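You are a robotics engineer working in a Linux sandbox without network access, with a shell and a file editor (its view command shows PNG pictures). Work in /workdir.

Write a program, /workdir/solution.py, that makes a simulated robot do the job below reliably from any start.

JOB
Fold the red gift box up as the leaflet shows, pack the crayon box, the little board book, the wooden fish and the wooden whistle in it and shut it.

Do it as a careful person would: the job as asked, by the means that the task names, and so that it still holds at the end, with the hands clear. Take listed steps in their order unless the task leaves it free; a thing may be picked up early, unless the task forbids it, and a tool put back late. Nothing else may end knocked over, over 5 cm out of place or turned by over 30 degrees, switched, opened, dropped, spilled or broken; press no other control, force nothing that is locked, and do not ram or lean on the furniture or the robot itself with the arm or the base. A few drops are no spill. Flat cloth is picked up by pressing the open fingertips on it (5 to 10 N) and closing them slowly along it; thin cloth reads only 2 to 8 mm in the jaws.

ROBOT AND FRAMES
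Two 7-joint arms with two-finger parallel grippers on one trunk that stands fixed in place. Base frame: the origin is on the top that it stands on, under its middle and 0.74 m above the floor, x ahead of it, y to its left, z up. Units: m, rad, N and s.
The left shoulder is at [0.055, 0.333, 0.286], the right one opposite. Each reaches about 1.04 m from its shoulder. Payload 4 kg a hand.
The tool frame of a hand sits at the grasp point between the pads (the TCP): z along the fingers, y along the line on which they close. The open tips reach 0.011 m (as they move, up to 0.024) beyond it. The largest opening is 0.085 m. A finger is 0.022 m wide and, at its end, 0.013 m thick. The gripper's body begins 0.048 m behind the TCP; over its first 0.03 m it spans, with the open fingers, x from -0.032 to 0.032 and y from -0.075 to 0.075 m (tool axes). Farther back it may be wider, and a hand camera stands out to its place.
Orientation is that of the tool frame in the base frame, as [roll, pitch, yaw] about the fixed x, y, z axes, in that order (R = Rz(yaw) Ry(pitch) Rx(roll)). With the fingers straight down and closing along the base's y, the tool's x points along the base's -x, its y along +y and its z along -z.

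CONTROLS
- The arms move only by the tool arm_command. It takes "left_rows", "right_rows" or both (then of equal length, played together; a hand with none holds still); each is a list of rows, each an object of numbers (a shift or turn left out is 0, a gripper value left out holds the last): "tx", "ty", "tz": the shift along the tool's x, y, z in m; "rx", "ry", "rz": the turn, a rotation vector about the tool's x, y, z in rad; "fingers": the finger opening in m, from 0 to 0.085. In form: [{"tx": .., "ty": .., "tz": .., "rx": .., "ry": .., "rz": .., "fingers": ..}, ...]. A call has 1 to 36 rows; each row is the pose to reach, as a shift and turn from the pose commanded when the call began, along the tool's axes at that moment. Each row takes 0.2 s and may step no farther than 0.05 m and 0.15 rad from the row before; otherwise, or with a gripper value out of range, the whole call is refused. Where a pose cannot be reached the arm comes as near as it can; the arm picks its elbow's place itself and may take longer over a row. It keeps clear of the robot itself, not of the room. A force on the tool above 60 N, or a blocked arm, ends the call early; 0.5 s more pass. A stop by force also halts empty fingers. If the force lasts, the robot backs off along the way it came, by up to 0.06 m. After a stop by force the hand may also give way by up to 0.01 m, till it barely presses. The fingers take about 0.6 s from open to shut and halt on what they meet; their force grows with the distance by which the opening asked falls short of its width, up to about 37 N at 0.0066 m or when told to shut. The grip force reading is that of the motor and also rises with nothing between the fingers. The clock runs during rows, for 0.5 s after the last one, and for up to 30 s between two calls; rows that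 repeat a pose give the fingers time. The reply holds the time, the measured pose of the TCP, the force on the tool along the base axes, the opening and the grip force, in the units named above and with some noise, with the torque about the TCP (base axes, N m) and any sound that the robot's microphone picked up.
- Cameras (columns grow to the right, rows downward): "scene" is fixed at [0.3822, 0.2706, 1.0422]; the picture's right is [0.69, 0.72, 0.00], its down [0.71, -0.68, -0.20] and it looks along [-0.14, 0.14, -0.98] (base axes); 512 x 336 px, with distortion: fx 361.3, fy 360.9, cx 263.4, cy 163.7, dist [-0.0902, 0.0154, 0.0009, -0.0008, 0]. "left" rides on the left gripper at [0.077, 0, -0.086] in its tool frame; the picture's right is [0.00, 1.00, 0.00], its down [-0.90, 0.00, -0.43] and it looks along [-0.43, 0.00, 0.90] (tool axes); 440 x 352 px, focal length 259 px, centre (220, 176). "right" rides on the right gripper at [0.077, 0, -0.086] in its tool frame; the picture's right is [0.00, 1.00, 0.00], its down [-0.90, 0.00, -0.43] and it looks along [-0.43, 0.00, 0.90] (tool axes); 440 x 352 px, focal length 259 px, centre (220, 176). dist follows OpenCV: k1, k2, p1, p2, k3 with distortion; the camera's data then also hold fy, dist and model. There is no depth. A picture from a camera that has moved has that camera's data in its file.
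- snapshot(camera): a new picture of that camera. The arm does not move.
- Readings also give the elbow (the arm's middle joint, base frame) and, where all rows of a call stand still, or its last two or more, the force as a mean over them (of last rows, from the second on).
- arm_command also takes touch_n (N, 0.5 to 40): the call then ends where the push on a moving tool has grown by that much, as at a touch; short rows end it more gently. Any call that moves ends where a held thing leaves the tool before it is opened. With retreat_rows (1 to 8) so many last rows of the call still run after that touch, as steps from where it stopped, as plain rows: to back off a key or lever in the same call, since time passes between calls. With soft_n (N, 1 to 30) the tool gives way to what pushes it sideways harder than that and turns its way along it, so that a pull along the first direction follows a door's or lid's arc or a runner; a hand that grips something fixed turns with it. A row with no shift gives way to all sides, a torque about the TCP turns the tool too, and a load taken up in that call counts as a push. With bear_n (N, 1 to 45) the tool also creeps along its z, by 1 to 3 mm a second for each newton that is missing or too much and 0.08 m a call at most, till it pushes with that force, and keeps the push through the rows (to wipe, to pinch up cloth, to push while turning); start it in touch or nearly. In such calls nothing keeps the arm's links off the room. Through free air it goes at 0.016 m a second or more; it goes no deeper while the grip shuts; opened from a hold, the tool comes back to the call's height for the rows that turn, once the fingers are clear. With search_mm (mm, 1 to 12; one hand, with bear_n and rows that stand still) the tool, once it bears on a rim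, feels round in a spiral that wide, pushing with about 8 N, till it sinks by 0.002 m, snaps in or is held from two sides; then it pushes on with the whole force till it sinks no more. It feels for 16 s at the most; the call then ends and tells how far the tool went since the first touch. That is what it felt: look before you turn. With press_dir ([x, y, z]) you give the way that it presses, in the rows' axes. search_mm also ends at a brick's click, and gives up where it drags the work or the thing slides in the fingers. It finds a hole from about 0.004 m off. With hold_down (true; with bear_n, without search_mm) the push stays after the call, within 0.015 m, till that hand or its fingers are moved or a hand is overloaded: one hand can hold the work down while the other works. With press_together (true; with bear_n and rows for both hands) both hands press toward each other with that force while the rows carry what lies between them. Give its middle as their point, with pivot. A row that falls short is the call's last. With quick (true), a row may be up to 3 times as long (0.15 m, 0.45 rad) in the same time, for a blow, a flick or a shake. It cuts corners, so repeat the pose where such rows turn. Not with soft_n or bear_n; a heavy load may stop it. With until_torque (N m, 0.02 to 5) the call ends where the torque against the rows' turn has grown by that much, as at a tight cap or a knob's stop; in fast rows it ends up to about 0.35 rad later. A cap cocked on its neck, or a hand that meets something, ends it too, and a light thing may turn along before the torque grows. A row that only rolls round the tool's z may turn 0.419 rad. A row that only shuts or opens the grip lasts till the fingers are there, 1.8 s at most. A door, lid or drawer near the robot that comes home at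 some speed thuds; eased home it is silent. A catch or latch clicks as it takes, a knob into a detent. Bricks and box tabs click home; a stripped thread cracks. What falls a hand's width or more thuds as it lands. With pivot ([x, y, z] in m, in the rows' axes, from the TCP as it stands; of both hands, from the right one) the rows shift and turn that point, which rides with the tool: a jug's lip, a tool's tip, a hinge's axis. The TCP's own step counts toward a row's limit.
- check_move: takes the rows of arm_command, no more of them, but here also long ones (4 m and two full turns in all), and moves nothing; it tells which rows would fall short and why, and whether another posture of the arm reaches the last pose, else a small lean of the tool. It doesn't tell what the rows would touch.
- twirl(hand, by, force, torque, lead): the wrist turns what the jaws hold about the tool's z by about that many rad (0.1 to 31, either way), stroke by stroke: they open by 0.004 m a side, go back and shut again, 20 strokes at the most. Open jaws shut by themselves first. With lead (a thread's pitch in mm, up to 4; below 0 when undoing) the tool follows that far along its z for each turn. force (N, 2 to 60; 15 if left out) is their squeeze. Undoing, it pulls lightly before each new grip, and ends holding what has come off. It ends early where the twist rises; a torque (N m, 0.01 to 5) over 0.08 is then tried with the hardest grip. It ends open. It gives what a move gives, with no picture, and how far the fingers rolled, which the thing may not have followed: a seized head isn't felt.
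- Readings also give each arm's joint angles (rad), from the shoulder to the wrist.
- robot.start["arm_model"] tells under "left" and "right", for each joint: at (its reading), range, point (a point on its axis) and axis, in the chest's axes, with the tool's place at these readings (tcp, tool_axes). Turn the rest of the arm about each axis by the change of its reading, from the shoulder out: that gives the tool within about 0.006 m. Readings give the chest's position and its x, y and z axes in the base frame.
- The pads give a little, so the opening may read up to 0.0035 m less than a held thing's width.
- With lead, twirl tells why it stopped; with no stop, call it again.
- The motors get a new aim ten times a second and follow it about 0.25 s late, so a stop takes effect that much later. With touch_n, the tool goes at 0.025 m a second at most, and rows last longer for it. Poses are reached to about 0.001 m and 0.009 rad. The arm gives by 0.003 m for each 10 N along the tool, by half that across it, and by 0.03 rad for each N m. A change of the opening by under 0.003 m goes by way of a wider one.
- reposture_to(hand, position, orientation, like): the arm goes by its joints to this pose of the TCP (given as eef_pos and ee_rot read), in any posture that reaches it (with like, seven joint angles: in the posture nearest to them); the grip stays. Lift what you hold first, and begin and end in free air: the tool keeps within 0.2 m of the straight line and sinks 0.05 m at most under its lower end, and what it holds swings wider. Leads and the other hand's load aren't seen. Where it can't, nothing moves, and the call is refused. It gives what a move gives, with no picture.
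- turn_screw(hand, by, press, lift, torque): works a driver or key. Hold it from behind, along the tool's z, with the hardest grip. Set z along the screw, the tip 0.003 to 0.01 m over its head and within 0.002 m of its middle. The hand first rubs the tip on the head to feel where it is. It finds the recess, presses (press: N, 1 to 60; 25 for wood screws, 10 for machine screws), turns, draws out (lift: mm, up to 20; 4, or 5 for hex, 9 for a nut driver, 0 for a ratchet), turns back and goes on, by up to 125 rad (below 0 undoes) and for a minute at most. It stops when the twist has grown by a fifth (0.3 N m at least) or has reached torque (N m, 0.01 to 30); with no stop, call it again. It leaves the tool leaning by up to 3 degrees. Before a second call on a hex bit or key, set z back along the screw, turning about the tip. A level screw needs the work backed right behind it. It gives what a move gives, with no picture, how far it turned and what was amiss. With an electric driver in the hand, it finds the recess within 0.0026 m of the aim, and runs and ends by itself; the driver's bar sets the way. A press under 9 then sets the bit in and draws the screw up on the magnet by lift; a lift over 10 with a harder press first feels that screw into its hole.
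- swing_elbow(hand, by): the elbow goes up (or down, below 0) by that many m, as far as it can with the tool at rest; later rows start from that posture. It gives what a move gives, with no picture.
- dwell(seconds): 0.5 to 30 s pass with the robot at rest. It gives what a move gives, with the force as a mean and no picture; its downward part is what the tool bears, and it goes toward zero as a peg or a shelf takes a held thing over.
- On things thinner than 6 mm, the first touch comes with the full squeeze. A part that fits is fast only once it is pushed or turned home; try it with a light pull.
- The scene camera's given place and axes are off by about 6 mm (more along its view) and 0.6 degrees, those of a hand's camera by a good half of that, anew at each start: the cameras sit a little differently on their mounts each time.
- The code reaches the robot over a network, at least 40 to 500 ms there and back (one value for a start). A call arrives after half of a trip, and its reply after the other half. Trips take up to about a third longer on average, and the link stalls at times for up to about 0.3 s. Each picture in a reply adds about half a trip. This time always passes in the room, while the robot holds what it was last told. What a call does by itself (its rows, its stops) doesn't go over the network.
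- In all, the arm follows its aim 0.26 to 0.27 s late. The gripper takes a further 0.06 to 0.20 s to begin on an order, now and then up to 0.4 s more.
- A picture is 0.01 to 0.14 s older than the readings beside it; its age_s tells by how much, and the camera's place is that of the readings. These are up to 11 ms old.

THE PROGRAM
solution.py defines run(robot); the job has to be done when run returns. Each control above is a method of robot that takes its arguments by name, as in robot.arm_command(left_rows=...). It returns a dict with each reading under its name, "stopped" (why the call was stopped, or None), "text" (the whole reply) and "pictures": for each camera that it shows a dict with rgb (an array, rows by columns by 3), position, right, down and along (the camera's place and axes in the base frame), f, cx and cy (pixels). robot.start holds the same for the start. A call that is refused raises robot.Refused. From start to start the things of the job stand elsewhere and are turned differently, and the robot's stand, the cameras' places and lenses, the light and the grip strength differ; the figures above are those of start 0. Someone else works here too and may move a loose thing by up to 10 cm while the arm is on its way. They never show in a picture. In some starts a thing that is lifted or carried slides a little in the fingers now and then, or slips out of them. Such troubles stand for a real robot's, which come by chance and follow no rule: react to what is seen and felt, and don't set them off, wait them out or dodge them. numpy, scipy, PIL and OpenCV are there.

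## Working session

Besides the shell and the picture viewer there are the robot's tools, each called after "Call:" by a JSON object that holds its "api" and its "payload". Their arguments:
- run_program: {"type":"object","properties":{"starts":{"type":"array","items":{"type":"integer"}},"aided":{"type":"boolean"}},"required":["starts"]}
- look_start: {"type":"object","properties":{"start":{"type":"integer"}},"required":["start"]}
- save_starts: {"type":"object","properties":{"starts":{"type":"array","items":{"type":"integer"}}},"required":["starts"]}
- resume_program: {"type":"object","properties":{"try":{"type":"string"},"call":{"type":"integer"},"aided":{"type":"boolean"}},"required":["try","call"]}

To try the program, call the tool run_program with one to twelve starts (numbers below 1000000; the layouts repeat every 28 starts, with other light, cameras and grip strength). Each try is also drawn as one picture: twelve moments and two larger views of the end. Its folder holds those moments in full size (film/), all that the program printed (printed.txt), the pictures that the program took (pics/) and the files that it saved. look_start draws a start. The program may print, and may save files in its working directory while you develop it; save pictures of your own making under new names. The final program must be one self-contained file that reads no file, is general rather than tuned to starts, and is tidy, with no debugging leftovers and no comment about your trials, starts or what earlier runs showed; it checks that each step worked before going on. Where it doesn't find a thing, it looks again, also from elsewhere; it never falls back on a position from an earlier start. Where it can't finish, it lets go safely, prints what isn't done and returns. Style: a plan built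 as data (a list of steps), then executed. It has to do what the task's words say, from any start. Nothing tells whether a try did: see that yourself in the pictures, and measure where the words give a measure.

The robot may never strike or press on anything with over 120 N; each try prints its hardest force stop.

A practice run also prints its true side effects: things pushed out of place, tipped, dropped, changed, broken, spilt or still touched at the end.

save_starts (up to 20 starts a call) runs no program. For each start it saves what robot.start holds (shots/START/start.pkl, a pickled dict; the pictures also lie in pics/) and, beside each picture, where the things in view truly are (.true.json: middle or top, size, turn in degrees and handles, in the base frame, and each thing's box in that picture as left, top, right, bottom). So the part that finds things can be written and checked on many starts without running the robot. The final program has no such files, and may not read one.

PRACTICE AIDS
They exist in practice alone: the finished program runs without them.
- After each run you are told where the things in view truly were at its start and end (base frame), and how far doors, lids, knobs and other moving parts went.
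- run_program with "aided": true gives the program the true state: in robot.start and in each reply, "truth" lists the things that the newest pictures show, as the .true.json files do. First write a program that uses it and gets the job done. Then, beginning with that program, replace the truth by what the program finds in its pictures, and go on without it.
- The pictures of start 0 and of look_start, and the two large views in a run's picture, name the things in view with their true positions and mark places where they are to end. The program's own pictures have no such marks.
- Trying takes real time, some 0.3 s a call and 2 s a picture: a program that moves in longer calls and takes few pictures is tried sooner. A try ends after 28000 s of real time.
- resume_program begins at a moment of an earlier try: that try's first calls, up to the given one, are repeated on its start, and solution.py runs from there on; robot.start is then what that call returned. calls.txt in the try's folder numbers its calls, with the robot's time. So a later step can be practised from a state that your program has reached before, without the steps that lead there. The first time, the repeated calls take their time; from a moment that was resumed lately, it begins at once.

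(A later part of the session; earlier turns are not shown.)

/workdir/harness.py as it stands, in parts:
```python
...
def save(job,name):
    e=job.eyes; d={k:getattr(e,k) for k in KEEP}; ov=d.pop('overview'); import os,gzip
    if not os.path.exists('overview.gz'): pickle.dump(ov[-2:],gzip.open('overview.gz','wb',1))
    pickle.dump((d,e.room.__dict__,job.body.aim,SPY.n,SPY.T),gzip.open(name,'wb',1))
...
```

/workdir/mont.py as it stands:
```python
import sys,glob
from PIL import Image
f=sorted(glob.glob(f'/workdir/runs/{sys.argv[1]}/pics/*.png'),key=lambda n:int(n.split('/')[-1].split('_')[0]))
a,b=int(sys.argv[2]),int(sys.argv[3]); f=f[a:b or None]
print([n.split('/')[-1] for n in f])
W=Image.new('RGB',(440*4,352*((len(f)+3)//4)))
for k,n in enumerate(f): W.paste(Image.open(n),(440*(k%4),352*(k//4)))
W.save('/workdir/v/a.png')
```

Call:
{"api": "run_program", "payload": {"starts": [81,49,51,82,90], "aided": true}}

```text
start 81: the program ran to its end; ended at 2064 s after 702 calls; force stops 0; side effects: none; picture: runs/079_start81/film.png
truly, at the start (base frame, m): red gift box middle [0.257, -0.177, 0.002], turned 74.0 degrees; crayon box middle [0.049, 0.139, 0.009], turned 146.0 degrees; red gift box inside top [0.253, -0.176, 0.003], turned 74.0 degrees; little board book middle [0.229, 0.32, 0.009], turned -158.0 degrees; wooden fish middle [0.233, 0.184, 0.009], turned 62.0 degrees; wooden whistle middle [0.319, 0.193, 0.009], turned 38.0 degrees; red gift box right front ear middle [0.374, -0.085, 0.002], turned to -0.0 degrees (shut 90.0, open 0.0); red gift box right outer wall middle [0.293, -0.054, 0.002], turned to -0.0 degrees (shut 90.0, open 0.0); red gift box right wall top middle [0.302, -0.022, 0.002], turned to 0.0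 degrees (shut 90.0, open 0.0); red gift box right inner wall middle [0.311, 0.009, 0.002], turned to 0.0 degrees (shut 90.0, open 0.0); red gift box front wall middle [0.342, -0.201, 0.002], turned to 0.0 degrees (shut 90.0, open 0.0); red gift box right back ear middle [0.207, -0.036, 0.002], turned to 0.0 degrees (shut 90.0, open 0.0); red gift box back wall middle [0.172, -0.152, 0.002], turned to -0.0 degrees (shut 90.0, open 0.0); red gift box right lid wing middle [0.118, -0.023, 0.002], turned to 0.0 degrees (shut 90.0, open 0.0); red gift box left front ear middle [0.307, -0.317, 0.002], turned to -0.0 degrees (shut 90.0, open 0.0); red gift box left outer wall middle [0.222, -0.3, 0.002], turned to -0.0 degrees (shut 90.0, open 0.0)
truly, at the end (base frame, m): red gift box right wall top middle [0.24, -0.033, 0.061], turned to 82.3 degrees (shut 90.0, open 0.0); red gift box left wall top middle [0.205, 0.154, 0.061], turned to 83.7 degrees (shut 90.0, open 0.0); red gift box right lid wing middle [0.234, -0.025, 0.049], turned to 93.1 degrees (shut 90.0, open 0.0); red gift box right outer wall middle [0.24, -0.037, 0.031], turned to 89.6 degrees (shut 90.0, open 0.0); red gift box left lid wing middle [0.203, 0.144, 0.049], turned to 93.2 degrees (shut 90.0, open 0.0); red gift box left outer wall middle [0.204, 0.157, 0.031], turned to 89.6 degrees (shut 90.0, open 0.0); red gift box left inner wall middle [0.206, 0.15, 0.032], turned to 95.5 degrees (shut 90.0, open 0.0); red gift box lid middle [0.223, 0.06, 0.07], turned to 79.1 degrees (shut 90.0, open 0.0); red gift box tuck flap middle [0.168, 0.05, 0.053], turned to 98.7 degrees (shut 90.0, open 0.0); red gift box back wall middle [0.28, 0.071, 0.031], turned to 91.3 degrees (shut 90.0, open 0.0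)
truly, parts that move: red gift box right front ear turns from 90 (shut) to 0 (open) degrees: -0 at the start, -20.6 to 150.2 on the way, 89.5 at the end; red gift box right outer wall turns from 90 (shut) to 0 (open) degrees: -0 at the start, -1.7 to 90.4 on the way, 89.6 at the end; red gift box right wall top turns from 90 (shut) to 0 (open) degrees: 0 at the start, -0.5 to 91.3 on the way, 82.3 at the end; red gift box right inner wall turns from 90 (shut) to 0 (open) degrees: 0 at the start, 0 to 107.2 on the way, 97 at the end; red gift box front wall turns from 90 (shut) to 0 (open) degrees: 0 at the start, 0 to 143.6 on the way, 89.8 at the end; red gift box right back ear turns from 90 (shut) to 0 (open) degrees: 0 at the start, -27.6 to 150.5 on the way, 89.5 at the end; red gift box back wall turns from 90 (shut) to 0 (open) degrees: -0 at the start, -0 to 147.4 on the way, 91.3 at the end; red gift box right lid wing turns from 90 (shut) to 0 (open) degrees: 0 at the start, -0.4 to 158.6 on the way, 93.1 at the end
Could not shut the lid: the card did not stay folded
Could not shut the lid: the card did not stay folded
Could not shut the lid: the fingers met something on their way down
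Could not shut the lid: the fingers met something on their way down
FAILED at 14 shut the lid

start 49: the program ran to its end; ended at 1974 s after 655 calls; force stops 0; side effects: none; picture: runs/079_start49/film.png
truly, at the start (base frame, m): red gift box middle [0.236, 0.277, 0.002], turned 59.0 degrees; crayon box middle [0.268, 0.624, 0.009], turned -177.0 degrees; red gift box inside top [0.233, 0.279, 0.003], turned 59.0 degrees; little board book middle [0.083, 0.578, 0.009], turned 134.0 degrees; wooden fish middle [0.116, 0.718, 0.009], turned 72.0 degrees; wooden whistle middle [0.245, 0.742, 0.009], turned 169.0 degrees; red gift box left front ear middle [0.247, 0.128, 0.002], turned to -0.0 degrees (shut 90.0, open 0.0); red gift box front wall middle [0.311, 0.231, 0.002], turned to 0.0 degrees (shut 90.0, open 0.0); red gift box left wall top middle [0.152, 0.14, 0.002], turned to 0.0 degrees (shut 90.0, open 0.0); red gift box left outer wall middle [0.169, 0.168, 0.002], turned to -0.0 degrees (shut 90.0, open 0.0); red gift box left inner wall middle [0.135, 0.112, 0.002], turned to 0.0 degrees (shut 90.0, open 0.0); red gift box right front ear middle [0.374, 0.335, 0.002], turned to -0.0 degrees (shut 90.0, open 0.0); red gift box right lid wing middle [0.142, 0.462, 0.002], turned to 0.0 degrees (shut 90.0, open 0.0); red gift box left back ear middle [0.099, 0.219, 0.002], turned to 0.0 degrees (shut 90.0, open 0.0)
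truly, at the end (base frame, m): red gift box right wall top middle [0.269, -0.023, 0.061], turned to 82.3 degrees (shut 90.0, open 0.0); red gift box left wall top middle [0.226, 0.162, 0.061], turned to 80.8 degrees (shut 90.0, open 0.0); red gift box right lid wing middle [0.267, -0.015, 0.036], turned to 91.1 degrees (shut 90.0, open 0.0); red gift box right inner wall middle [0.268, -0.019, 0.032], turned to 96.9 degrees (shut 90.0, open 0.0); red gift box right outer wall middle [0.27, -0.026, 0.031], turned to 89.6 degrees (shut 90.0, open 0.0); red gift box lid middle [0.248, 0.07, 0.058], turned to 91.0 degrees (shut 90.0, open 0.0); red gift box left lid wing middle [0.228, 0.153, 0.037], turned to 94.5 degrees (shut 90.0, open 0.0); red gift box left inner wall middle [0.227, 0.159, 0.033], turned to 98.4 degrees (shut 90.0, open 0.0); red gift box left outer wall middle [0.225, 0.166, 0.031], turned to 89.6 degrees (shut 90.0, open 0.0); red gift box back wall middle [0.304, 0.083, 0.031], turned to 91.3 degrees (shut 90.0, open 0.0); red gift box front wall middle [0.19, 0.056, 0.031], turned to 89.1 degrees (shut 90.0, open 0.0); small candle middle [0.185, -0.405, 0.036], turned 90.0 degrees
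truly, parts that move: red gift box left front ear turns from 90 (shut) to 0 (open) degrees: -0 at the start, -10.3 to 153.2 on the way, 89.5 at the end; red gift box front wall turns from 90 (shut) to 0 (open) degrees: 0 at the start, 0 to 144.5 on the way, 89.1 at the end; red gift box left wall top turns from 90 (shut) to 0 (open) degrees: 0 at the start, -0.5 to 93 on the way, 80.8 at the end; red gift box left outer wall turns from 90 (shut) to 0 (open) degrees: -0 at the start, -1.3 to 90.4 on the way, 89.6 at the end; red gift box left inner wall turns from 90 (shut) to 0 (open) degrees: 0 at the start, 0 to 108.7 on the way, 98.4 at the end; red gift box right front ear turns from 90 (shut) to 0 (open) degrees: -0 at the start, -23 to 152.7 on the way, 89.5 at the end; red gift box right lid wing turns from 90 (shut) to 0 (open) degrees: 0 at the start, 0 to 154.3 on the way, 91.1 at the end; red gift box left back ear turns from 90 (shut) to 0 (open) degrees: 0 at the start, -27.2 to 148.9 on the way, 89.5 at the end

start 51: the program ran to its end; ended at 1828 s after 652 calls; force stops 0; side effects: none; picture: runs/079_start51/film.png
truly, at the start (base frame, m): red gift box middle [0.286, 0.222, 0.002], turned 100.0 degrees; crayon box middle [0.378, 0.628, 0.009], turned 19.0 degrees; red gift box inside top [0.282, 0.221, 0.003], turned 100.0 degrees; little board book middle [0.277, 0.546, 0.009], turned -148.0 degrees; wooden fish middle [0.058, 0.743, 0.009], turned 42.0 degrees; wooden whistle middle [0.244, 0.702, 0.009], turned -1.0 degrees; red gift box left inner wall middle [0.32, 0.032, 0.002], turned to 0.0 degrees (shut 90.0, open 0.0); red gift box left wall top middle [0.314, 0.063, 0.002], turned to 0.0 degrees (shut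 90.0, open 0.0); red gift box left front ear middle [0.393, 0.118, 0.002], turned to -0.0 degrees (shut 90.0, open 0.0); red gift box left outer wall middle [0.309, 0.096, 0.002], turned to -0.0 degrees (shut 90.0, open 0.0); red gift box left back ear middle [0.222, 0.087, 0.002], turned to 0.0 degrees (shut 90.0, open 0.0); red gift box right front ear middle [0.35, 0.356, 0.002], turned to -0.0 degrees (shut 90.0, open 0.0); red gift box right inner wall middle [0.251, 0.412, 0.002], turned to 0.0 degrees (shut 90.0, open 0.0); red gift box front wall middle [0.373, 0.237, 0.002], turned to 0.0 degrees (shut 90.0, open 0.0); red gift box right wall top middle [0.257, 0.38, 0.002], turned to 0.0 degrees (shut 90.0, open 0.0); red gift box right outer wall middle [0.263, 0.348, 0.002], turned to -0.0 degrees (shut 90.0, open 0.0)
truly, at the end (base frame, m): red gift box right wall top middle [0.299, 0.011, 0.061], turned to 82.6 degrees (shut 90.0, open 0.0); red gift box left wall top middle [0.242, 0.193, 0.061], turned to 80.8 degrees (shut 90.0, open 0.0); red gift box right lid wing middle [0.296, 0.021, 0.037], turned to 95.0 degrees (shut 90.0, open 0.0); red gift box right inner wall middle [0.298, 0.015, 0.032], turned to 96.6 degrees (shut 90.0, open 0.0); red gift box right outer wall middle [0.3, 0.008, 0.031], turned to 89.6 degrees (shut 90.0, open 0.0); red gift box lid middle [0.271, 0.102, 0.058], turned to 91.0 degrees (shut 90.0, open 0.0); red gift box left lid wing middle [0.245, 0.184, 0.036], turned to 91.0 degrees (shut 90.0, open 0.0); red gift box left inner wall middle [0.243, 0.189, 0.033], turned to 98.4 degrees (shut 90.0, open 0.0); red gift box left outer wall middle [0.241, 0.196, 0.031], turned to 89.6 degrees (shut 90.0, open 0.0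); red gift box front wall middle [0.214, 0.084, 0.031], turned to 89.1 degrees (shut 90.0, open 0.0); red gift box back wall middle [0.326, 0.119, 0.031], turned to 91.3 degrees (shut 90.0, open 0.0); pillar middle [0.225, -0.365, 0.083], turned 90.0 degrees; small candle middle [0.285, -0.355, 0.036], turned 90.0 degrees; gift box leaflet middle [-0.107, 0.303, 0.133], turned 87.0 degrees
truly, parts that move: red gift box left inner wall turns from 90 (shut) to 0 (open) degrees: 0 at the start, 0 to 108.6 on the way, 98.4 at the end; red gift box left wall top turns from 90 (shut) to 0 (open) degrees: 0 at the start, 0 to 91.1 on the way, 80.8 at the end; red gift box left front ear turns from 90 (shut) to 0 (open) degrees: -0 at the start, -20.9 to 151.4 on the way, 89.5 at the end; red gift box left outer wall turns from 90 (shut) to 0 (open) degrees: -0 at the start, -0 to 90.2 on the way, 89.6 at the end; red gift box left back ear turns from 90 (shut) to 0 (open) degrees: 0 at the start, -37.3 to 151.2 on the way, 89.5 at the end; red gift box right front ear turns from 90 (shut) to 0 (open) degrees: -0 at the start, -20.9 to 152.9 on the way, 89.5 at the end; red gift box right inner wall turns from 90 (shut) to 0 (open) degrees: 0 at the start, 0 to 104.5 on the way, 96.6 at the end; red gift box front wall turns from 90 (shut) to 0 (open) degrees: 0 at the start, 0 to 143.7 on the way, 89.1 at the end
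Could not pack the wooden fish: the fingers met something on their way down
Could not fold the lid's right wing: the fingers met something on their way down

start 82: the program ran to its end; ended at 385 s after 115 calls; force stops 0; side effects: none; picture: runs/079_start82/film.png
truly, at the start (base frame, m): red gift box middle [0.162, 0.135, 0.002], turned 28.0 degrees; crayon box middle [0.026, -0.121, 0.009], turned 143.0 degrees; red gift box inside top [0.16, 0.139, 0.003], turned 28.0 degrees; little board book middle [0.229, -0.079, 0.009], turned 5.0 degrees; wooden fish middle [0.287, -0.307, 0.009], turned -19.0 degrees; wooden whistle middle [0.323, -0.016, 0.009], turned -135.0 degrees; gift box leaflet middle [0.492, 0.083, 0.133], turned -90.0 degrees; red gift box right front ear middle [0.309, 0.115, 0.002], turned to -0.0 degrees (shut 90.0, open 0.0); red gift box right inner wall middle [0.333, 0.225, 0.002], turned to 0.0 degrees (shut 90.0, open 0.0); red gift box right wall top middle [0.304, 0.21, 0.002], turned to 0.0 degrees (shut 90.0, open 0.0); red gift box right outer wall middle [0.275, 0.195, 0.002], turned to -0.0 degrees (shut 90.0, open 0.0); red gift box front wall middle [0.203, 0.057, 0.002], turned to 0.0 degrees (shut 90.0, open 0.0); red gift box right back ear middle [0.228, 0.269, 0.002], turned to 0.0 degrees (shut 90.0, open 0.0)
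truly, at the end (base frame, m): red gift box middle [0.171, 0.228, 0.002], turned 32.0 degrees; crayon box middle [0.026, -0.121, 0.009], turned 143.0 degrees; red gift box inside top [0.169, 0.231, 0.003], turned 32.0 degrees; little board book middle [0.229, -0.079, 0.009], turned 5.0 degrees; wooden fish middle [0.287, -0.307, 0.009], turned -19.0 degrees; wooden whistle middle [0.323, -0.016, 0.009], turned -135.0 degrees; red gift box left inner wall middle [0.008, 0.124, 0.002], turned to -0.0 degrees (shut 90.0, open 0.0); red gift box left front ear middle [0.104, 0.108, 0.029], turned to -7.9 degrees (shut 90.0, open 0.0); red gift box left wall top middle [0.035, 0.142, 0.002], turned to -0.0 degrees (shut 90.0, open 0.0); red gift box left outer wall middle [0.063, 0.159, 0.002], turned to 0.0 degrees (shut 90.0, open 0.0); red gift box left back ear middle [0.022, 0.237, 0.002], turned to 0.0 degrees (shut 90.0, open 0.0); red gift box left lid wing middle [-0.015, 0.319, 0.002], turned to 0.4 degrees (shut 90.0, open 0.0); red gift box front wall middle [0.204, 0.176, 0.031], turned to 85.4 degrees (shut 90.0, open 0.0); red gift box back wall middle [0.124, 0.303, 0.002], turned to 0.0 degrees (shut 90.0, open 0.0); gift box leaflet middle [0.492, 0.083, 0.133], turned -90.0 degrees; red gift box lid middle [0.077, 0.376, 0.002], turned to 0.1 degrees (shut 90.0, open 0.0)
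truly, parts that move: red gift box right front ear turns from 90 (shut) to 0 (open) degrees: -0 at the start, -19.5 to 0.1 on the way, -7.9 at the end; red gift box right inner wall turns from 90 (shut) to 0 (open) degrees: 0 at the start, 0 to 0 on the way, -0 at the end; red gift box right wall top turns from 90 (shut) to 0 (open) degrees: 0 at the start, 0 to 0 on the way, 0 at the end; red gift box right outer wall turns from 90 (shut) to 0 (open) degrees: -0 at the start, -0 to 0.1 on the way, 0.1 at the end; red gift box front wall turns from 90 (shut) to 0 (open) degrees: 0 at the start, 0 to 143.2 on the way, 85.4 at the end; red gift box right back ear turns from 90 (shut) to 0 (open) degrees: 0 at the start, 0 to 0.3 on the way, 0.3 at the end; red gift box back wall turns from 90 (shut) to 0 (open) degrees: -0 at the start, -0 to 0.1 on the way, 0 at the end; red gift box right lid wing turns from 90 (shut) to 0 (open) degrees: 0 at the start, 0 to 0.5 on the way, 0.5 at the end
Could not raise the back wall: no place for the box suits the arms
Could not raise the back wall: no place for the box suits the arms
Could not raise the back wall: no place for the box suits the arms
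Could not raise the back wall: no place for the box suits the arms
FAILED at 2 raise the back wall

start 90: the program ran to its end; ended at 2108 s after 772 calls; force stops 0; side effects: none; picture: runs/079_start90/film.png
truly, at the start (base frame, m): red gift box middle [0.205, -0.218, 0.002], turned 78.0 degrees; crayon box middle [0.389, -0.652, 0.009], turned -117.0 degrees; red gift box inside top [0.201, -0.217, 0.003], turned 78.0 degrees; little board book middle [0.393, -0.259, 0.009], turned -123.0 degrees; wooden fish middle [0.509, -0.441, 0.009], turned -134.0 degrees; wooden whistle middle [0.378, -0.405, 0.009], turned -130.0 degrees; gift box leaflet middle [0.422, -0.011, 0.133], turned -51.0 degrees; red gift box right front ear middle [0.314, -0.117, 0.002], turned to -0.0 degrees (shut 90.0, open 0.0); red gift box right inner wall middle [0.243, -0.029, 0.002], turned to 0.0 degrees (shut 90.0, open 0.0); red gift box right wall top middle [0.237, -0.06, 0.002], turned to 0.0 degrees (shut 90.0, open 0.0); red gift box right outer wall middle [0.23, -0.093, 0.002], turned to -0.0 degrees (shut 90.0, open 0.0); red gift box front wall middle [0.291, -0.236, 0.002], turned to 0.0 degrees (shut 90.0, open 0.0); red gift box right back ear middle [0.144, -0.082, 0.002], turned to 0.0 degrees (shut 90.0, open 0.0); red gift box back wall middle [0.118, -0.2, 0.002], turned to -0.0 degrees (shut 90.0, open 0.0); red gift box left front ear middle [0.266, -0.354, 0.002], turned to -0.0 degrees (shut 90.0, open 0.0); red gift box right lid wing middle [0.054, -0.076, 0.002], turned to 0.0 degrees (shut 90.0, open 0.0)
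truly, at the end (base frame, m): red gift box middle [0.555, -0.444, 0.002], turned 57.0 degrees; crayon box middle [0.521, -0.494, 0.012], turned -30.0 degrees; little board book middle [0.541, -0.424, 0.012], turned 57.0 degrees; wooden fish middle [0.572, -0.384, 0.012], turned 150.0 degrees; wooden whistle middle [0.596, -0.436, 0.012], turned -123.0 degrees; red gift box back wall middle [0.506, -0.412, 0.031], turned to 91.3 degrees (shut 90.0, open 0.0); red gift box lid middle [0.555, -0.444, 0.061], turned to 88.7 degrees (shut 90.0, open 0.0); red gift box right back ear middle [0.58, -0.346, 0.029], turned to 89.5 degrees (shut 90.0, open 0.0); red gift box left lid wing middle [0.509, -0.517, 0.039], turned to 91.3 degrees (shut 90.0, open 0.0); red gift box left wall top middle [0.503, -0.524, 0.061], turned to 82.1 degrees (shut 90.0, open 0.0); red gift box right lid wing middle [0.603, -0.372, 0.039], turned to 91.4 degrees (shut 90.0, open 0.0); red gift box left inner wall middle [0.506, -0.521, 0.032], turned to 97.2 degrees (shut 90.0, open 0.0); red gift box right wall top middle [0.607, -0.364, 0.061], turned to 79.8 degrees (shut 90.0, open 0.0); red gift box right inner wall middle [0.605, -0.367, 0.033], turned to 99.4 degrees (shut 90.0, open 0.0); red gift box left outer wall middle [0.502, -0.526, 0.031], turned to 89.6 degrees (shut 90.0, open 0.0); red gift box right outer wall middle [0.608, -0.361, 0.031], turned to 89.6 degrees (shut 90.0, open 0.0)
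truly, parts that move: red gift box right front ear turns from 90 (shut) to 0 (open) degrees: -0 at the start, -21.7 to 153.1 on the way, 89.5 at the end; red gift box right inner wall turns from 90 (shut) to 0 (open) degrees: 0 at the start, -1.5 to 108.6 on the way, 99.4 at the end; red gift box right wall top turns from 90 (shut) to 0 (open) degrees: 0 at the start, -0.6 to 86.5 on the way, 79.8 at the end; red gift box right outer wall turns from 90 (shut) to 0 (open) degrees: -0 at the start, -1.6 to 90.4 on the way, 89.6 at the end; red gift box front wall turns from 90 (shut) to 0 (open) degrees: 0 at the start, 0 to 144 on the way, 89.1 at the end; red gift box right back ear turns from 90 (shut) to 0 (open) degrees: 0 at the start, -45.6 to 153.2 on the way, 89.5 at the end; red gift box back wall turns from 90 (shut) to 0 (open) degrees: -0 at the start, -0 to 152.3 on the way, 91.3 at the end; red gift box left front ear turns from 90 (shut) to 0 (open) degrees: -0 at the start, -21.7 to 150 on the way, 89.5 at the end
Could not raise the back wall: no free way for the left hand
Could not roll the right wall over its ears and lock it: the card did not lock
```

```bash
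cd /workdir; ./sm 5
```

```text
== 079_start49 0@39 1@118 2@158 3@196 4@235 5@294 6@345 7@388 8@411 9@456 10@484 11@527 12@574 13@622 14@655 |  108 t 1974 cpu 361
== 079_start51 0@36 1@62 2@101 3@145 4@186 5@244 6@295 7@343 8@368 9@423 10@456 11@526 12@570 13@615 14@652 |  109 t 1827 cpu 407
   [393] PRINT Could not pack the wooden fish: the fingers met something on their way down
   [476] PRINT Could not fold the lid's right wing: the fingers met something on their way down
== 079_start81 0@36 1@82 2@123 3@170 4@215 5@272 6@326 7@367 8@408 9@444 10@466 11@512 12@559 13@611 14@702FAIL |  111 t 2064 cpu 379
   [644] PRINT Could not shut the lid: the card did not stay folded
   [670] PRINT Could not shut the lid: the card did not stay folded
   [686] PRINT Could not shut the lid: the fingers met something on their way down
   [698] PRINT Could not shut the lid: the fingers met something on their way down
== 079_start82 0@36 1@95 2@115FAIL |  27 t 385 cpu 101
   [95] PRINT Could not raise the back wall: no place for the box suits the arms
   [99] PRINT Could not raise the back wall: no place for the box suits the arms
   [106] PRINT Could not raise the back wall: no place for the box suits the arms
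   [114] PRINT Could not raise the back wall: no place for the box suits the arms
== 079_start90 0@34 1@75 2@214 3@253 4@292 5@399 6@452 7@480 8@540 9@579 10@603 11@649 12@695 13@740 14@772 |  119 t 2108 cpu 381
   [149] PRINT Could not raise the back wall: no free way for the left hand
   [359] PRINT Could not roll the right wall over its ears and lock it: the card did not lock
```

```bash
cd /workdir; R=runs/079_start81; grep -n "toy_in_box\|slot_shifts\|MET\|holds" $R/log.txt | cut -c1-220; awk '/STEP 13/{f=1} f' $R/log.txt | grep -v "fit q" | cut -c1-230; awk -F'[][]' '$2>=620 && $2<=645' $R/trace.txt | cut -c1-160
```

```text
113:[348]   holds True 0.0462 
115:[352]   slot_shifts [[0.0, 0.0, 0.0]]
116:[353]   holds True 0.0462 
119:[367]   toy_in_box crayon box [ -0.051    0.0044 -90.403 ] score 0.78 true [-0.05   0.004  0.012] 
130:[393]   holds True 0.0539 
132:[397]   slot_shifts [[0.0, 0.0, 0.0], [-41.0, -14.0, 17.0]]
133:[398]   holds True 0.0539 
136:[408]   toy_in_box board book [  0.0069   0.0194 -88.4034] score 0.86 true [0.007  0.0217 0.012 ] 
144:[429]   holds True 0.0360 
146:[434]   slot_shifts [[0.0, 0.0, 0.0], [-93.0, -16.0, 17.0]]
147:[435]   holds True 0.0360 
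150:[444]   toy_in_box wooden fish [  0.055    0.0154 -88.3413] score 0.80 true [0.055  0.0243 0.012 ] 
156:[452]   holds True 0.0200 
158:[456]   slot_shifts [[0.0, 0.0, 0.0], [-63.0, 18.0, 17.0]]
159:[457]   holds True 0.0200 
162:[466]   toy_in_box wooden whistle [ 0.0309 -0.0292 -0.9506] score 0.81 true [ 0.032  -0.0266  0.012 ] (5s)
[559] STEP 13 fold the tuck flap
[559]   destination 0.22 right 11 -> [   0.2764    0.0925 -169.9951] (33s)
[563]   check_box q=0.89 d=[0.  1.9] 0.3 err(u,v,yaw) 0.4 0.6 0.0 
[566]   nip right 0.0028 
[578]   look [   0.28     0.091 -170.083] err(u,v,yaw) -0.7 2.6 -0.1 |  | T  
[578]   bring_box [   0.2802    0.0905 -170.0826] left cost 0.15 lying 0.04 (36s)
[584]   check_box q=0.92 d=[-0.1 -1.6] -0.4 err(u,v,yaw) -0.7 2.6 -0.1 
[587]   nip right 0.0028 
[591]   nip left 0.0030 
[598]   wait 5 bw=85 l=6 tf=123 
[611]   look [   0.281    0.093 -169.965] err(u,v,yaw) -0.6 -2.0 0.0 | t=64 | T tf=71 
[611] END 13 True cpu 42 pics 96 t 1758
[611] STEP 14 shut the lid
[611]   destination 0.39 right 10 -> [  0.2563   0.068  -79.9654] (14s)
[615]   check_box q=0.89 d=[1.  3.6] 1.2 err(u,v,yaw) -0.6 -2.0 0.0 
[618]   nip right 0.0032 
[627]   look [  0.256   0.064 -79.937] err(u,v,yaw) 0.5 -0.5 0.1 |  | T  
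[627]   bring_box [  0.2556   0.0644 -79.9372] right cost 0.39 lying 0.00 (17s)
[637]   wait 10 bw=91 l=79 tf=99 
[644]   look [  0.239   0.063 -79.348] err(u,v,yaw) 0.5 1.4 -0.3 | t=89 | T  
[644] PRINT Could not shut the lid: the card did not stay folded
[648]   look [  0.238   0.063 -79.53 ] err(u,v,yaw) 0.4 -0.0 -0.5 |  | T  
[648]   destination 0.58  (13s)
[648]   bring_box [  0.238    0.0626 -79.5298] right cost 0.58 lying 0.00 (13s)
[661]   wait 10  
[670]   look [  0.224   0.06  -79.766] err(u,v,yaw) 1.1 2.1 0.2 | t=89 | T  
[670] PRINT Could not shut the lid: the card did not stay folded
[682]   look [  0.222   0.06  -79.541] err(u,v,yaw) 0.6 0.1 0.5 | t=92 | T  
[682]   destination 0.43 right 2 -> [  0.2472   0.0604 -79.5412] (14s)
[684]   check_box q=0.96 d=[0.2 0.6] 0.6 err(u,v,yaw) 0.6 0.1 0.5 
[686] PRINT Could not shut the lid: the fingers met something on their way down
[694]   look [  0.222   0.06  -79.579] err(u,v,yaw) 0.7 0.3 -0.6 |  | T  
[694]   destination 0.43 right 2 -> [  0.2475   0.0604 -79.5786] (14s)
[696]   check_box q=0.96 d=[-0.8  0.9] 0.4 err(u,v,yaw) 0.7 0.3 -0.6 
[698] PRINT Could not shut the lid: the fingers met something on their way down
[702] END 14 False cpu 79 pics 111 t 2064
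[620] r -34 -59 35 o2.5 F(0 -1 -2) Fo(-1 -1 -1)   -2.9 0.8 0.0
[621] r -35 -60 36 o34.0 F(0 -1 0) Fo(0 1 1)   -2.9 0.8 0.0
[622] r -35 -57 145 o34.0 F(-1 0 0) Fo(0 0 0)   -2.9 0.8 0.0
[623] r 121 8 276 o34.0 F(-1 0 0) Fo(0 0 0)   -2.9 0.8 0.0
[624] r 122 10 278 o34.0 F(1 0 0) Fo(1 1 0)   -2.9 0.8 0.0
[626] l -69 -7 299 o0.1 F(0 0 -1) Fo(0 0 0)   -2.9 0.8 0.0
[628] l -240 168 314 o0.1 F(0 1 -1) Fo(1 0 0)   0.5 -0.5 0.1
[629] r -1 67 235 o35.9 F(0 -1 0) Fo(0 -1 0)   0.5 -0.5 0.1
[630] r 1 8 143 o36.9 F(0 1 1) Fo(-1 0 0) bw=91 l=20 tf=114  0.7 0.5 0.1
[631] l -1 131 58 o60.4 F(0 0 0) Fo(-1 0 2)   0.7 0.5 0.1
[632] l 1 67 37 o60.4 F(0 0 -1) Fo(0 1 2)   0.7 0.5 0.1
[633] r -1 -27 74 o51.1 F(0 0 4) Fo(0 0 -1) l=68 tf=111  0.7 0.5 0.1
[634] r -0 -32 79 o62.5 F(-1 0 4) Fo(0 0 1) tf=103  0.9 1.5 0.1
[635] r 0 -39 80 o76.1 F(0 0 5) Fo(1 -1 0) l=70  0.1 2.7 0.1
[636] r -2 -39 64 o79.0 F(-1 5 9) Fo(1 0 -1) l=79 tf=99  3.2 13.3 -0.9
[637] r -2 -39 63 o79.0 F(-1 4 11) Fo(0 -1 -1)   3.2 13.3 -0.9
[638] r 1 -43 69 o75.7 F(0 0 -1) Fo(0 0 0)   2.0 17.6 -0.9
[639] r -3 -44 136 o75.4 F(0 -1 0) Fo(0 -1 0)   2.0 17.6 -0.9
[640] l -0 130 59 o60.4 F(-1 0 0) Fo(0 1 1)   2.0 17.6 -0.9
[641] r 125 11 288 o75.4 F(0 -1 0) Fo(0 1 0)   2.0 17.6 -0.9
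[643] l -70 -4 303 o60.4 F(0 1 0) Fo(1 0 0)   2.0 17.6 -0.9
[645] r 125 9 285 o75.4 F(0 0 0) Fo(1 0 0)   0.5 1.4 -0.3
```

View /workdir/runs/079_start81/film.png

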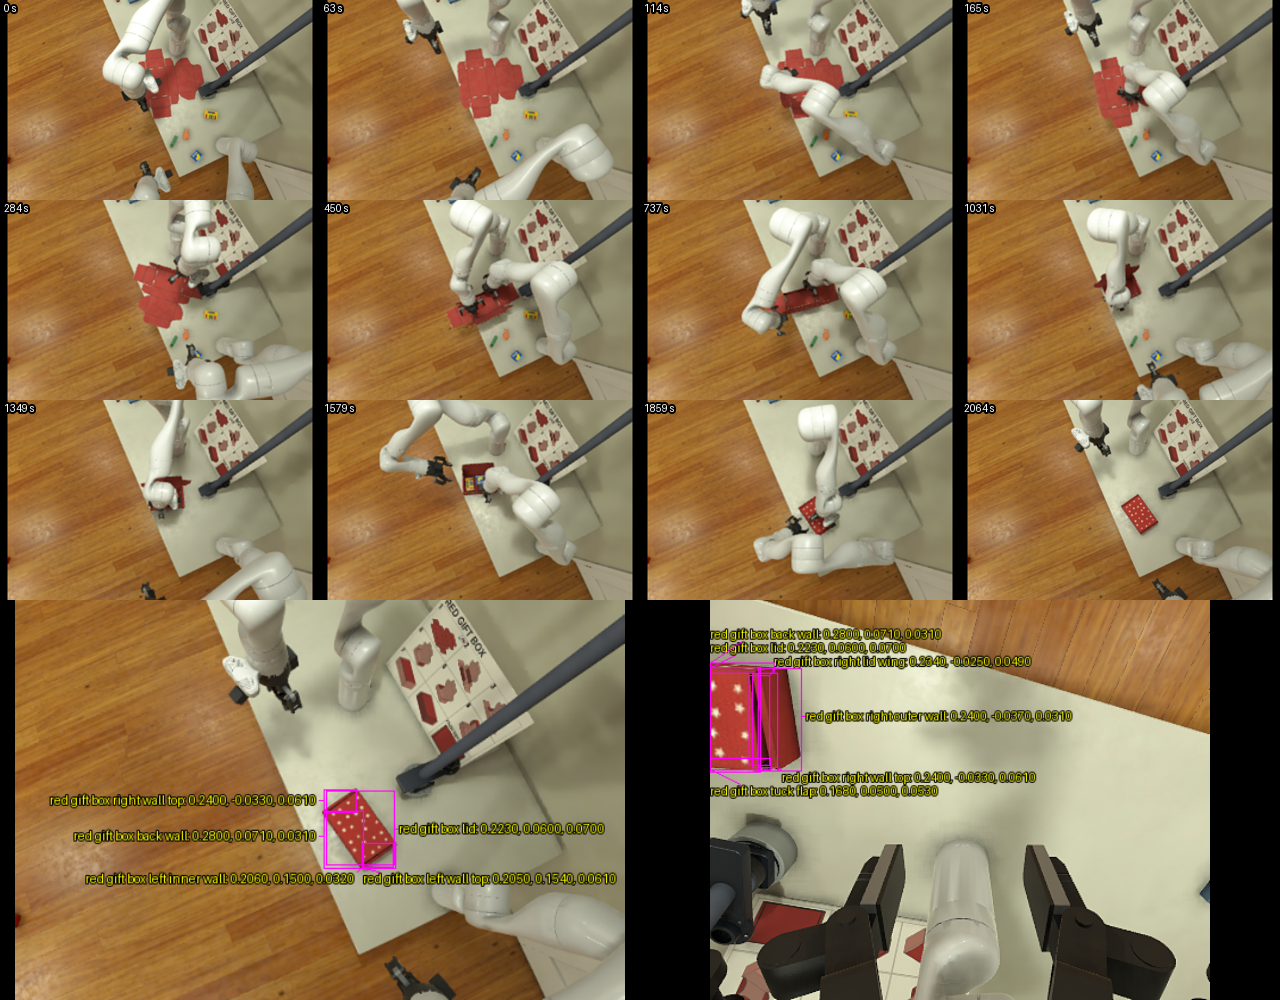

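```bash
cd /workdir; python mont.py 079_start81 -16 -8; for s in 49 51 90; do echo; grep -n "wait 10" runs/079_start$s/log.txt | tail -1;  n=$(grep "wait 10" runs/079_start$s/log.txt | tail -1 | sed 's/\[\([0-9]*\)\].*/\1/'); awk -F'[][]' -v n=$n '$2>=n-7 && $2<=n+1' runs/079_start$s/trace.txt | cut -c1-160; done
```

```text
['665_left.png', '669_right.png', '679_right.png', '681_left.png', '697_right.png', '699_left.png', '701_right.png', '703_left.png']

231:[647]   wait 10 bw=91 l=91 tf=89 
[640] r 2 7 143 o36.7 F(0 0 2) Fo(0 1 1) bw=91 l=20 tf=113  -0.0 -0.2 -0.3
[641] l -1 130 58 o60.0 F(1 0 1) Fo(1 1 3)   -0.0 -0.2 -0.3
[642] l -0 69 38 o60.0 F(0 0 1) Fo(1 0 4)   -0.0 -0.2 -0.3
[643] r -0 -26 75 o48.6 F(0 2 3) Fo(0 0 1) l=69  -1.2 -0.9 -0.3
[644] r -0 -34 80 o62.8 F(0 -1 4) Fo(1 0 1) tf=103  -0.8 1.0 -0.3
[645] r -0 -40 81 o76.0 F(1 1 2) Fo(0 -1 -1)   0.2 0.8 -0.3
[646] r -1 -44 59 o76.3 F(1 0 4) Fo(1 0 -1) l=91 tf=89  0.2 0.8 -0.3
[647] r -1 -44 59 o75.8 F(1 -1 6) Fo(1 0 0)   0.2 0.8 -0.3
[648] r 0 -44 67 o75.5 F(-1 1 0) Fo(0 0 1)   0.2 0.8 -0.3

235:[645]   wait 10 bw=91 l=91 tf=89 
[639] l -1 127 57 o59.9 F(-1 0 1) Fo(1 1 3)   0.6 0.2 -0.3
[640] l -0 70 38 o59.9 F(0 0 0) Fo(0 1 3)   0.6 0.2 -0.3
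[641] r -2 -27 74 o51.6 F(0 -1 2) Fo(0 0 0) l=70 tf=106  0.9 -2.0 -0.3
[642] r 1 -32 78 o62.4 F(-1 0 2) Fo(0 0 0) tf=103  0.3 -0.8 -0.3
[643] r 2 -40 79 o75.6 F(2 1 2) Fo(0 -1 0) l=72  0.6 0.2 0.7
[644] r 1 -42 60 o75.6 F(0 1 4) Fo(0 0 -1) l=91 tf=89  0.6 0.2 0.7
[645] r 1 -43 60 o75.6 F(1 2 4) Fo(0 0 0)   0.6 0.2 0.7
[646] r 1 -43 68 o75.1 F(0 0 0) Fo(0 -1 0)   0.6 0.2 0.7

275:[765]   wait 10 bw=91 l=89 tf=91 
[758] r 2 7 144 o36.4 F(1 -1 4) Fo(0 0 -1) bw=91 l=21 tf=112  1.0 -0.9 0.2
[759] l -1 128 58 o60.1 F(0 0 1) Fo(2 -1 4)   1.0 -0.9 0.2
[760] l 0 71 38 o60.1 F(1 0 0) Fo(1 -1 4)   1.0 -0.9 0.2
[761] r -0 -26 75 o51.8 F(-1 0 4) Fo(2 0 0) l=68 tf=109  0.7 -2.3 0.2
[762] r 1 -32 77 o62.4 F(0 -1 0) Fo(0 1 -1) l=75 tf=101  -0.4 -0.6 0.2
[763] r -1 -39 79 o75.5 F(0 0 0) Fo(0 0 0)   -0.4 -0.6 0.2
[764] r 0 -44 63 o75.5 F(-1 0 4) Fo(1 0 0) l=88 tf=92  -0.9 0.2 0.2
[765] r 0 -44 62 o75.5 F(0 -2 3) Fo(0 0 0)   -0.9 0.2 0.2
[766] r 0 -44 69 o75.5 F(-1 -1 0) Fo(0 1 -1)   -0.9 0.2 0.2
```

View /workdir/v/a.png

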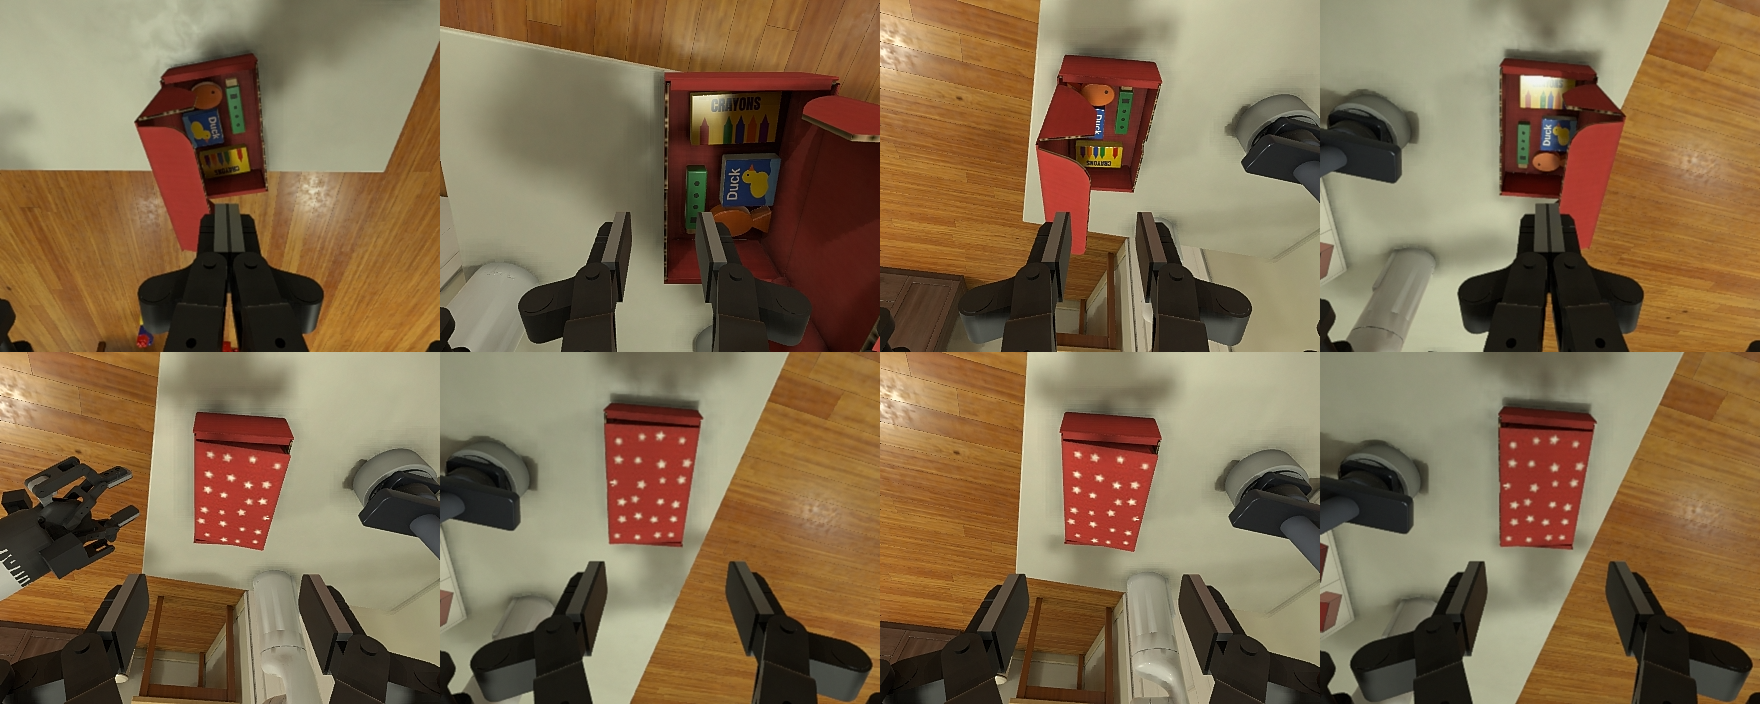

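```bash
cd /workdir; cat parts/2_card.py; python - <<'E'
from PIL import Image
R='/workdir/runs/079_start81/pics/'
W=Image.new('RGB',(1800,900))
for k,(n,b) in enumerate((('679_right.png',(130,40,310,220)),('681_left.png',(150,40,330,220)))):
    W.paste(Image.open(R+n).crop(b).resize((900,900),Image.LANCZOS),(900*k,0))
W.save('v/a.png')
E
python - <<'E'
import json,glob
for n in ('679_right','681_left'):
    f=glob.glob('/workdir/runs/079_start81/pics/'+n+'*'); print(f)
E
```

```text
# ------------------------------------------------------------------------------------------------ the things
THICK = 0.003
SIDES = (1, -1)
Panel = namedtuple("Panel", "parent hinge axis outline")


def card_panels():
    """The flat card in mm: for each panel its parent, a point on its crease, the way it runs from there, its outline."""
    def mirrored(half):
        return half + [(-u, v) for u, v in half[::-1]]

    panels = {
        "base": (None, (0, 0), Y, mirrored([(98.2, -59), (98.2, 59)])),
        "front": ("base", (0, -59), -Y, mirrored([(0.1, -107), (7, -109), (13, -117.4), (95, -117.4), (95, -59)])),
        "back": ("base", (0, 59), Y, mirrored([(95, 59), (95, 118)])),
        "lid": ("back", (0, 118), Y, mirrored([(87, 118), (87, 232)])),
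        "tuck": ("lid", (0, 232), Y, mirrored([(82, 232), (82, 268), (74.5, 280), (63, 285.3)]))}
    ear = [(95, 62), (149.5, 62), (149.5, 99.5), (126, 113.5), (95, 115)]
    for s in SIDES:
        for name, parent, outline in (
                ("front ear", "front", [(u, -v) for u, v in ear]),
                ("back ear", "back", ear),
                ("wing", "lid", [(87, 121), (104, 128), (121, 144.5), (136.7, 171), (136.7, 208.5), (87, 226)]),
                ("outer", "base", [(98.2, -59.5), (157.2, -59.5), (157.2, 59.5), (98.2, 59.5)]),
                ("top", ("outer", s), [(157.2, -55), (164.2, -55), (164.2, 55), (157.2, 55)]),
                ("inner", ("top", s), [(164.2, -55), (221.3, -53), (221.3, 53), (164.2, 55)])):
            panels[name, s] = parent, (s * outline[0][0], 0), s * X, [(s * u, v) for u, v in outline]
    return {name: Panel(parent, vec(*hinge, 1.5) / 1000, np.cross(run, Z), np.pad(outline, ((0, 0), (0, 1))) / 1000)
            for name, (parent, hinge, run, outline) in panels.items()}


def rim(outline, spacing):
    """Points along a flat outline, and the outward normal at each."""
    points, normals = [], []
    ahead = np.roll(outline, -1, 0)
    sense = np.sign(np.cross(outline, ahead)[:, 2].sum())
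    for a, b in zip(outline, ahead):
        count = int(np.ceil(norm(b - a) / spacing))
        points += [a + (b - a) * (k + 0.5) / count for k in range(count)]
        normals += [sense * np.cross(unit(b - a), Z)] * count
    return np.array(points), np.array(normals)


def surface(outline, spacing):
    """Points spread evenly over a flat outline."""
    low, high = outline.min(0), outline.max(0)
    counts = np.ceil((high - low)[:2] / spacing).astype(int)
    cells = np.indices(counts).reshape(2, -1).T
    points = low[:2] + (cells + 0.5) / counts * (high - low)[:2]
    inside = [cv2.pointPolygonTest(np.float32(outline[:, :2]), tuple(point), False) >= 0 for point in points]
    return np.pad(points[inside], ((0, 0), (0, 1)))


CARD = card_panels()
CREASES = [name for name in CARD if name != "base"]
RIMS = {name: rim(panel.outline, 0.007) for name, panel in CARD.items()}
SURFACES = {name: surface(panel.outline, 0.02) for name, panel in CARD.items()}


def folded(angles):
    """Each panel's turn and shift in the box's frame, with the creases bent by these angles."""
    bends = matrix([CARD[name].axis * np.radians(angles.get(name, 0.0)) for name in CREASES])
    frames = {"base": (np.eye(3), np.zeros(3))}
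    for name, bend in zip(CREASES, bends):
        R, p = frames[CARD[name].parent]
        frames[name] = R @ bend, R @ (CARD[name].hinge - bend @ CARD[name].hinge) + p
    return frames


def card_points(angles, rims=True):
    """Points on the folded card in the box's frame."""
    return np.concatenate([(np.r_[SURFACES[name], RIMS[name][0][::2]] if rims else SURFACES[name]) @ R.T + p
                           for name, (R, p) in folded(angles).items()])


TOY_HEIGHT = 0.017
Toy = namedtuple("Toy", "hues outline width")


def toy(hues, half):
    """A toy by its range of hues and half of its outline in mm: x along it, y across it, 0 where it is gripped."""
    outline = np.pad(half + [(x, -y) for x, y in half[::-1]], ((0, 0), (0, 1))) / 1000
    return Toy(hues, outline, 2 * outline[:, 1].max())


TOYS = {"crayon box": toy((38, 62), [(-39, 23), (39, 23)]),
        "board book": toy((190, 240), [(-27, 27), (27, 27)]),
        "wooden fish": toy((13, 35), [(-39, 14), (-24, 6), (-12, 15), (2, 18), (15, 15), (27, 4)]),
        "wooden whistle": toy((95, 170), [(-41, 10), (41, 10)])}


def toy_points(name, place):
    """Points round a toy's top, and its middle."""
    return place.point(np.r_[TOYS[name].outline, rim(TOYS[name].outline, 0.008)[0], [0 * Z]] + TOY_HEIGHT * Z)


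['/workdir/runs/079_start81/pics/679_right.json', '/workdir/runs/079_start81/pics/679_right.png']
['/workdir/runs/079_start81/pics/681_left.json', '/workdir/runs/079_start81/pics/681_left.png']
```

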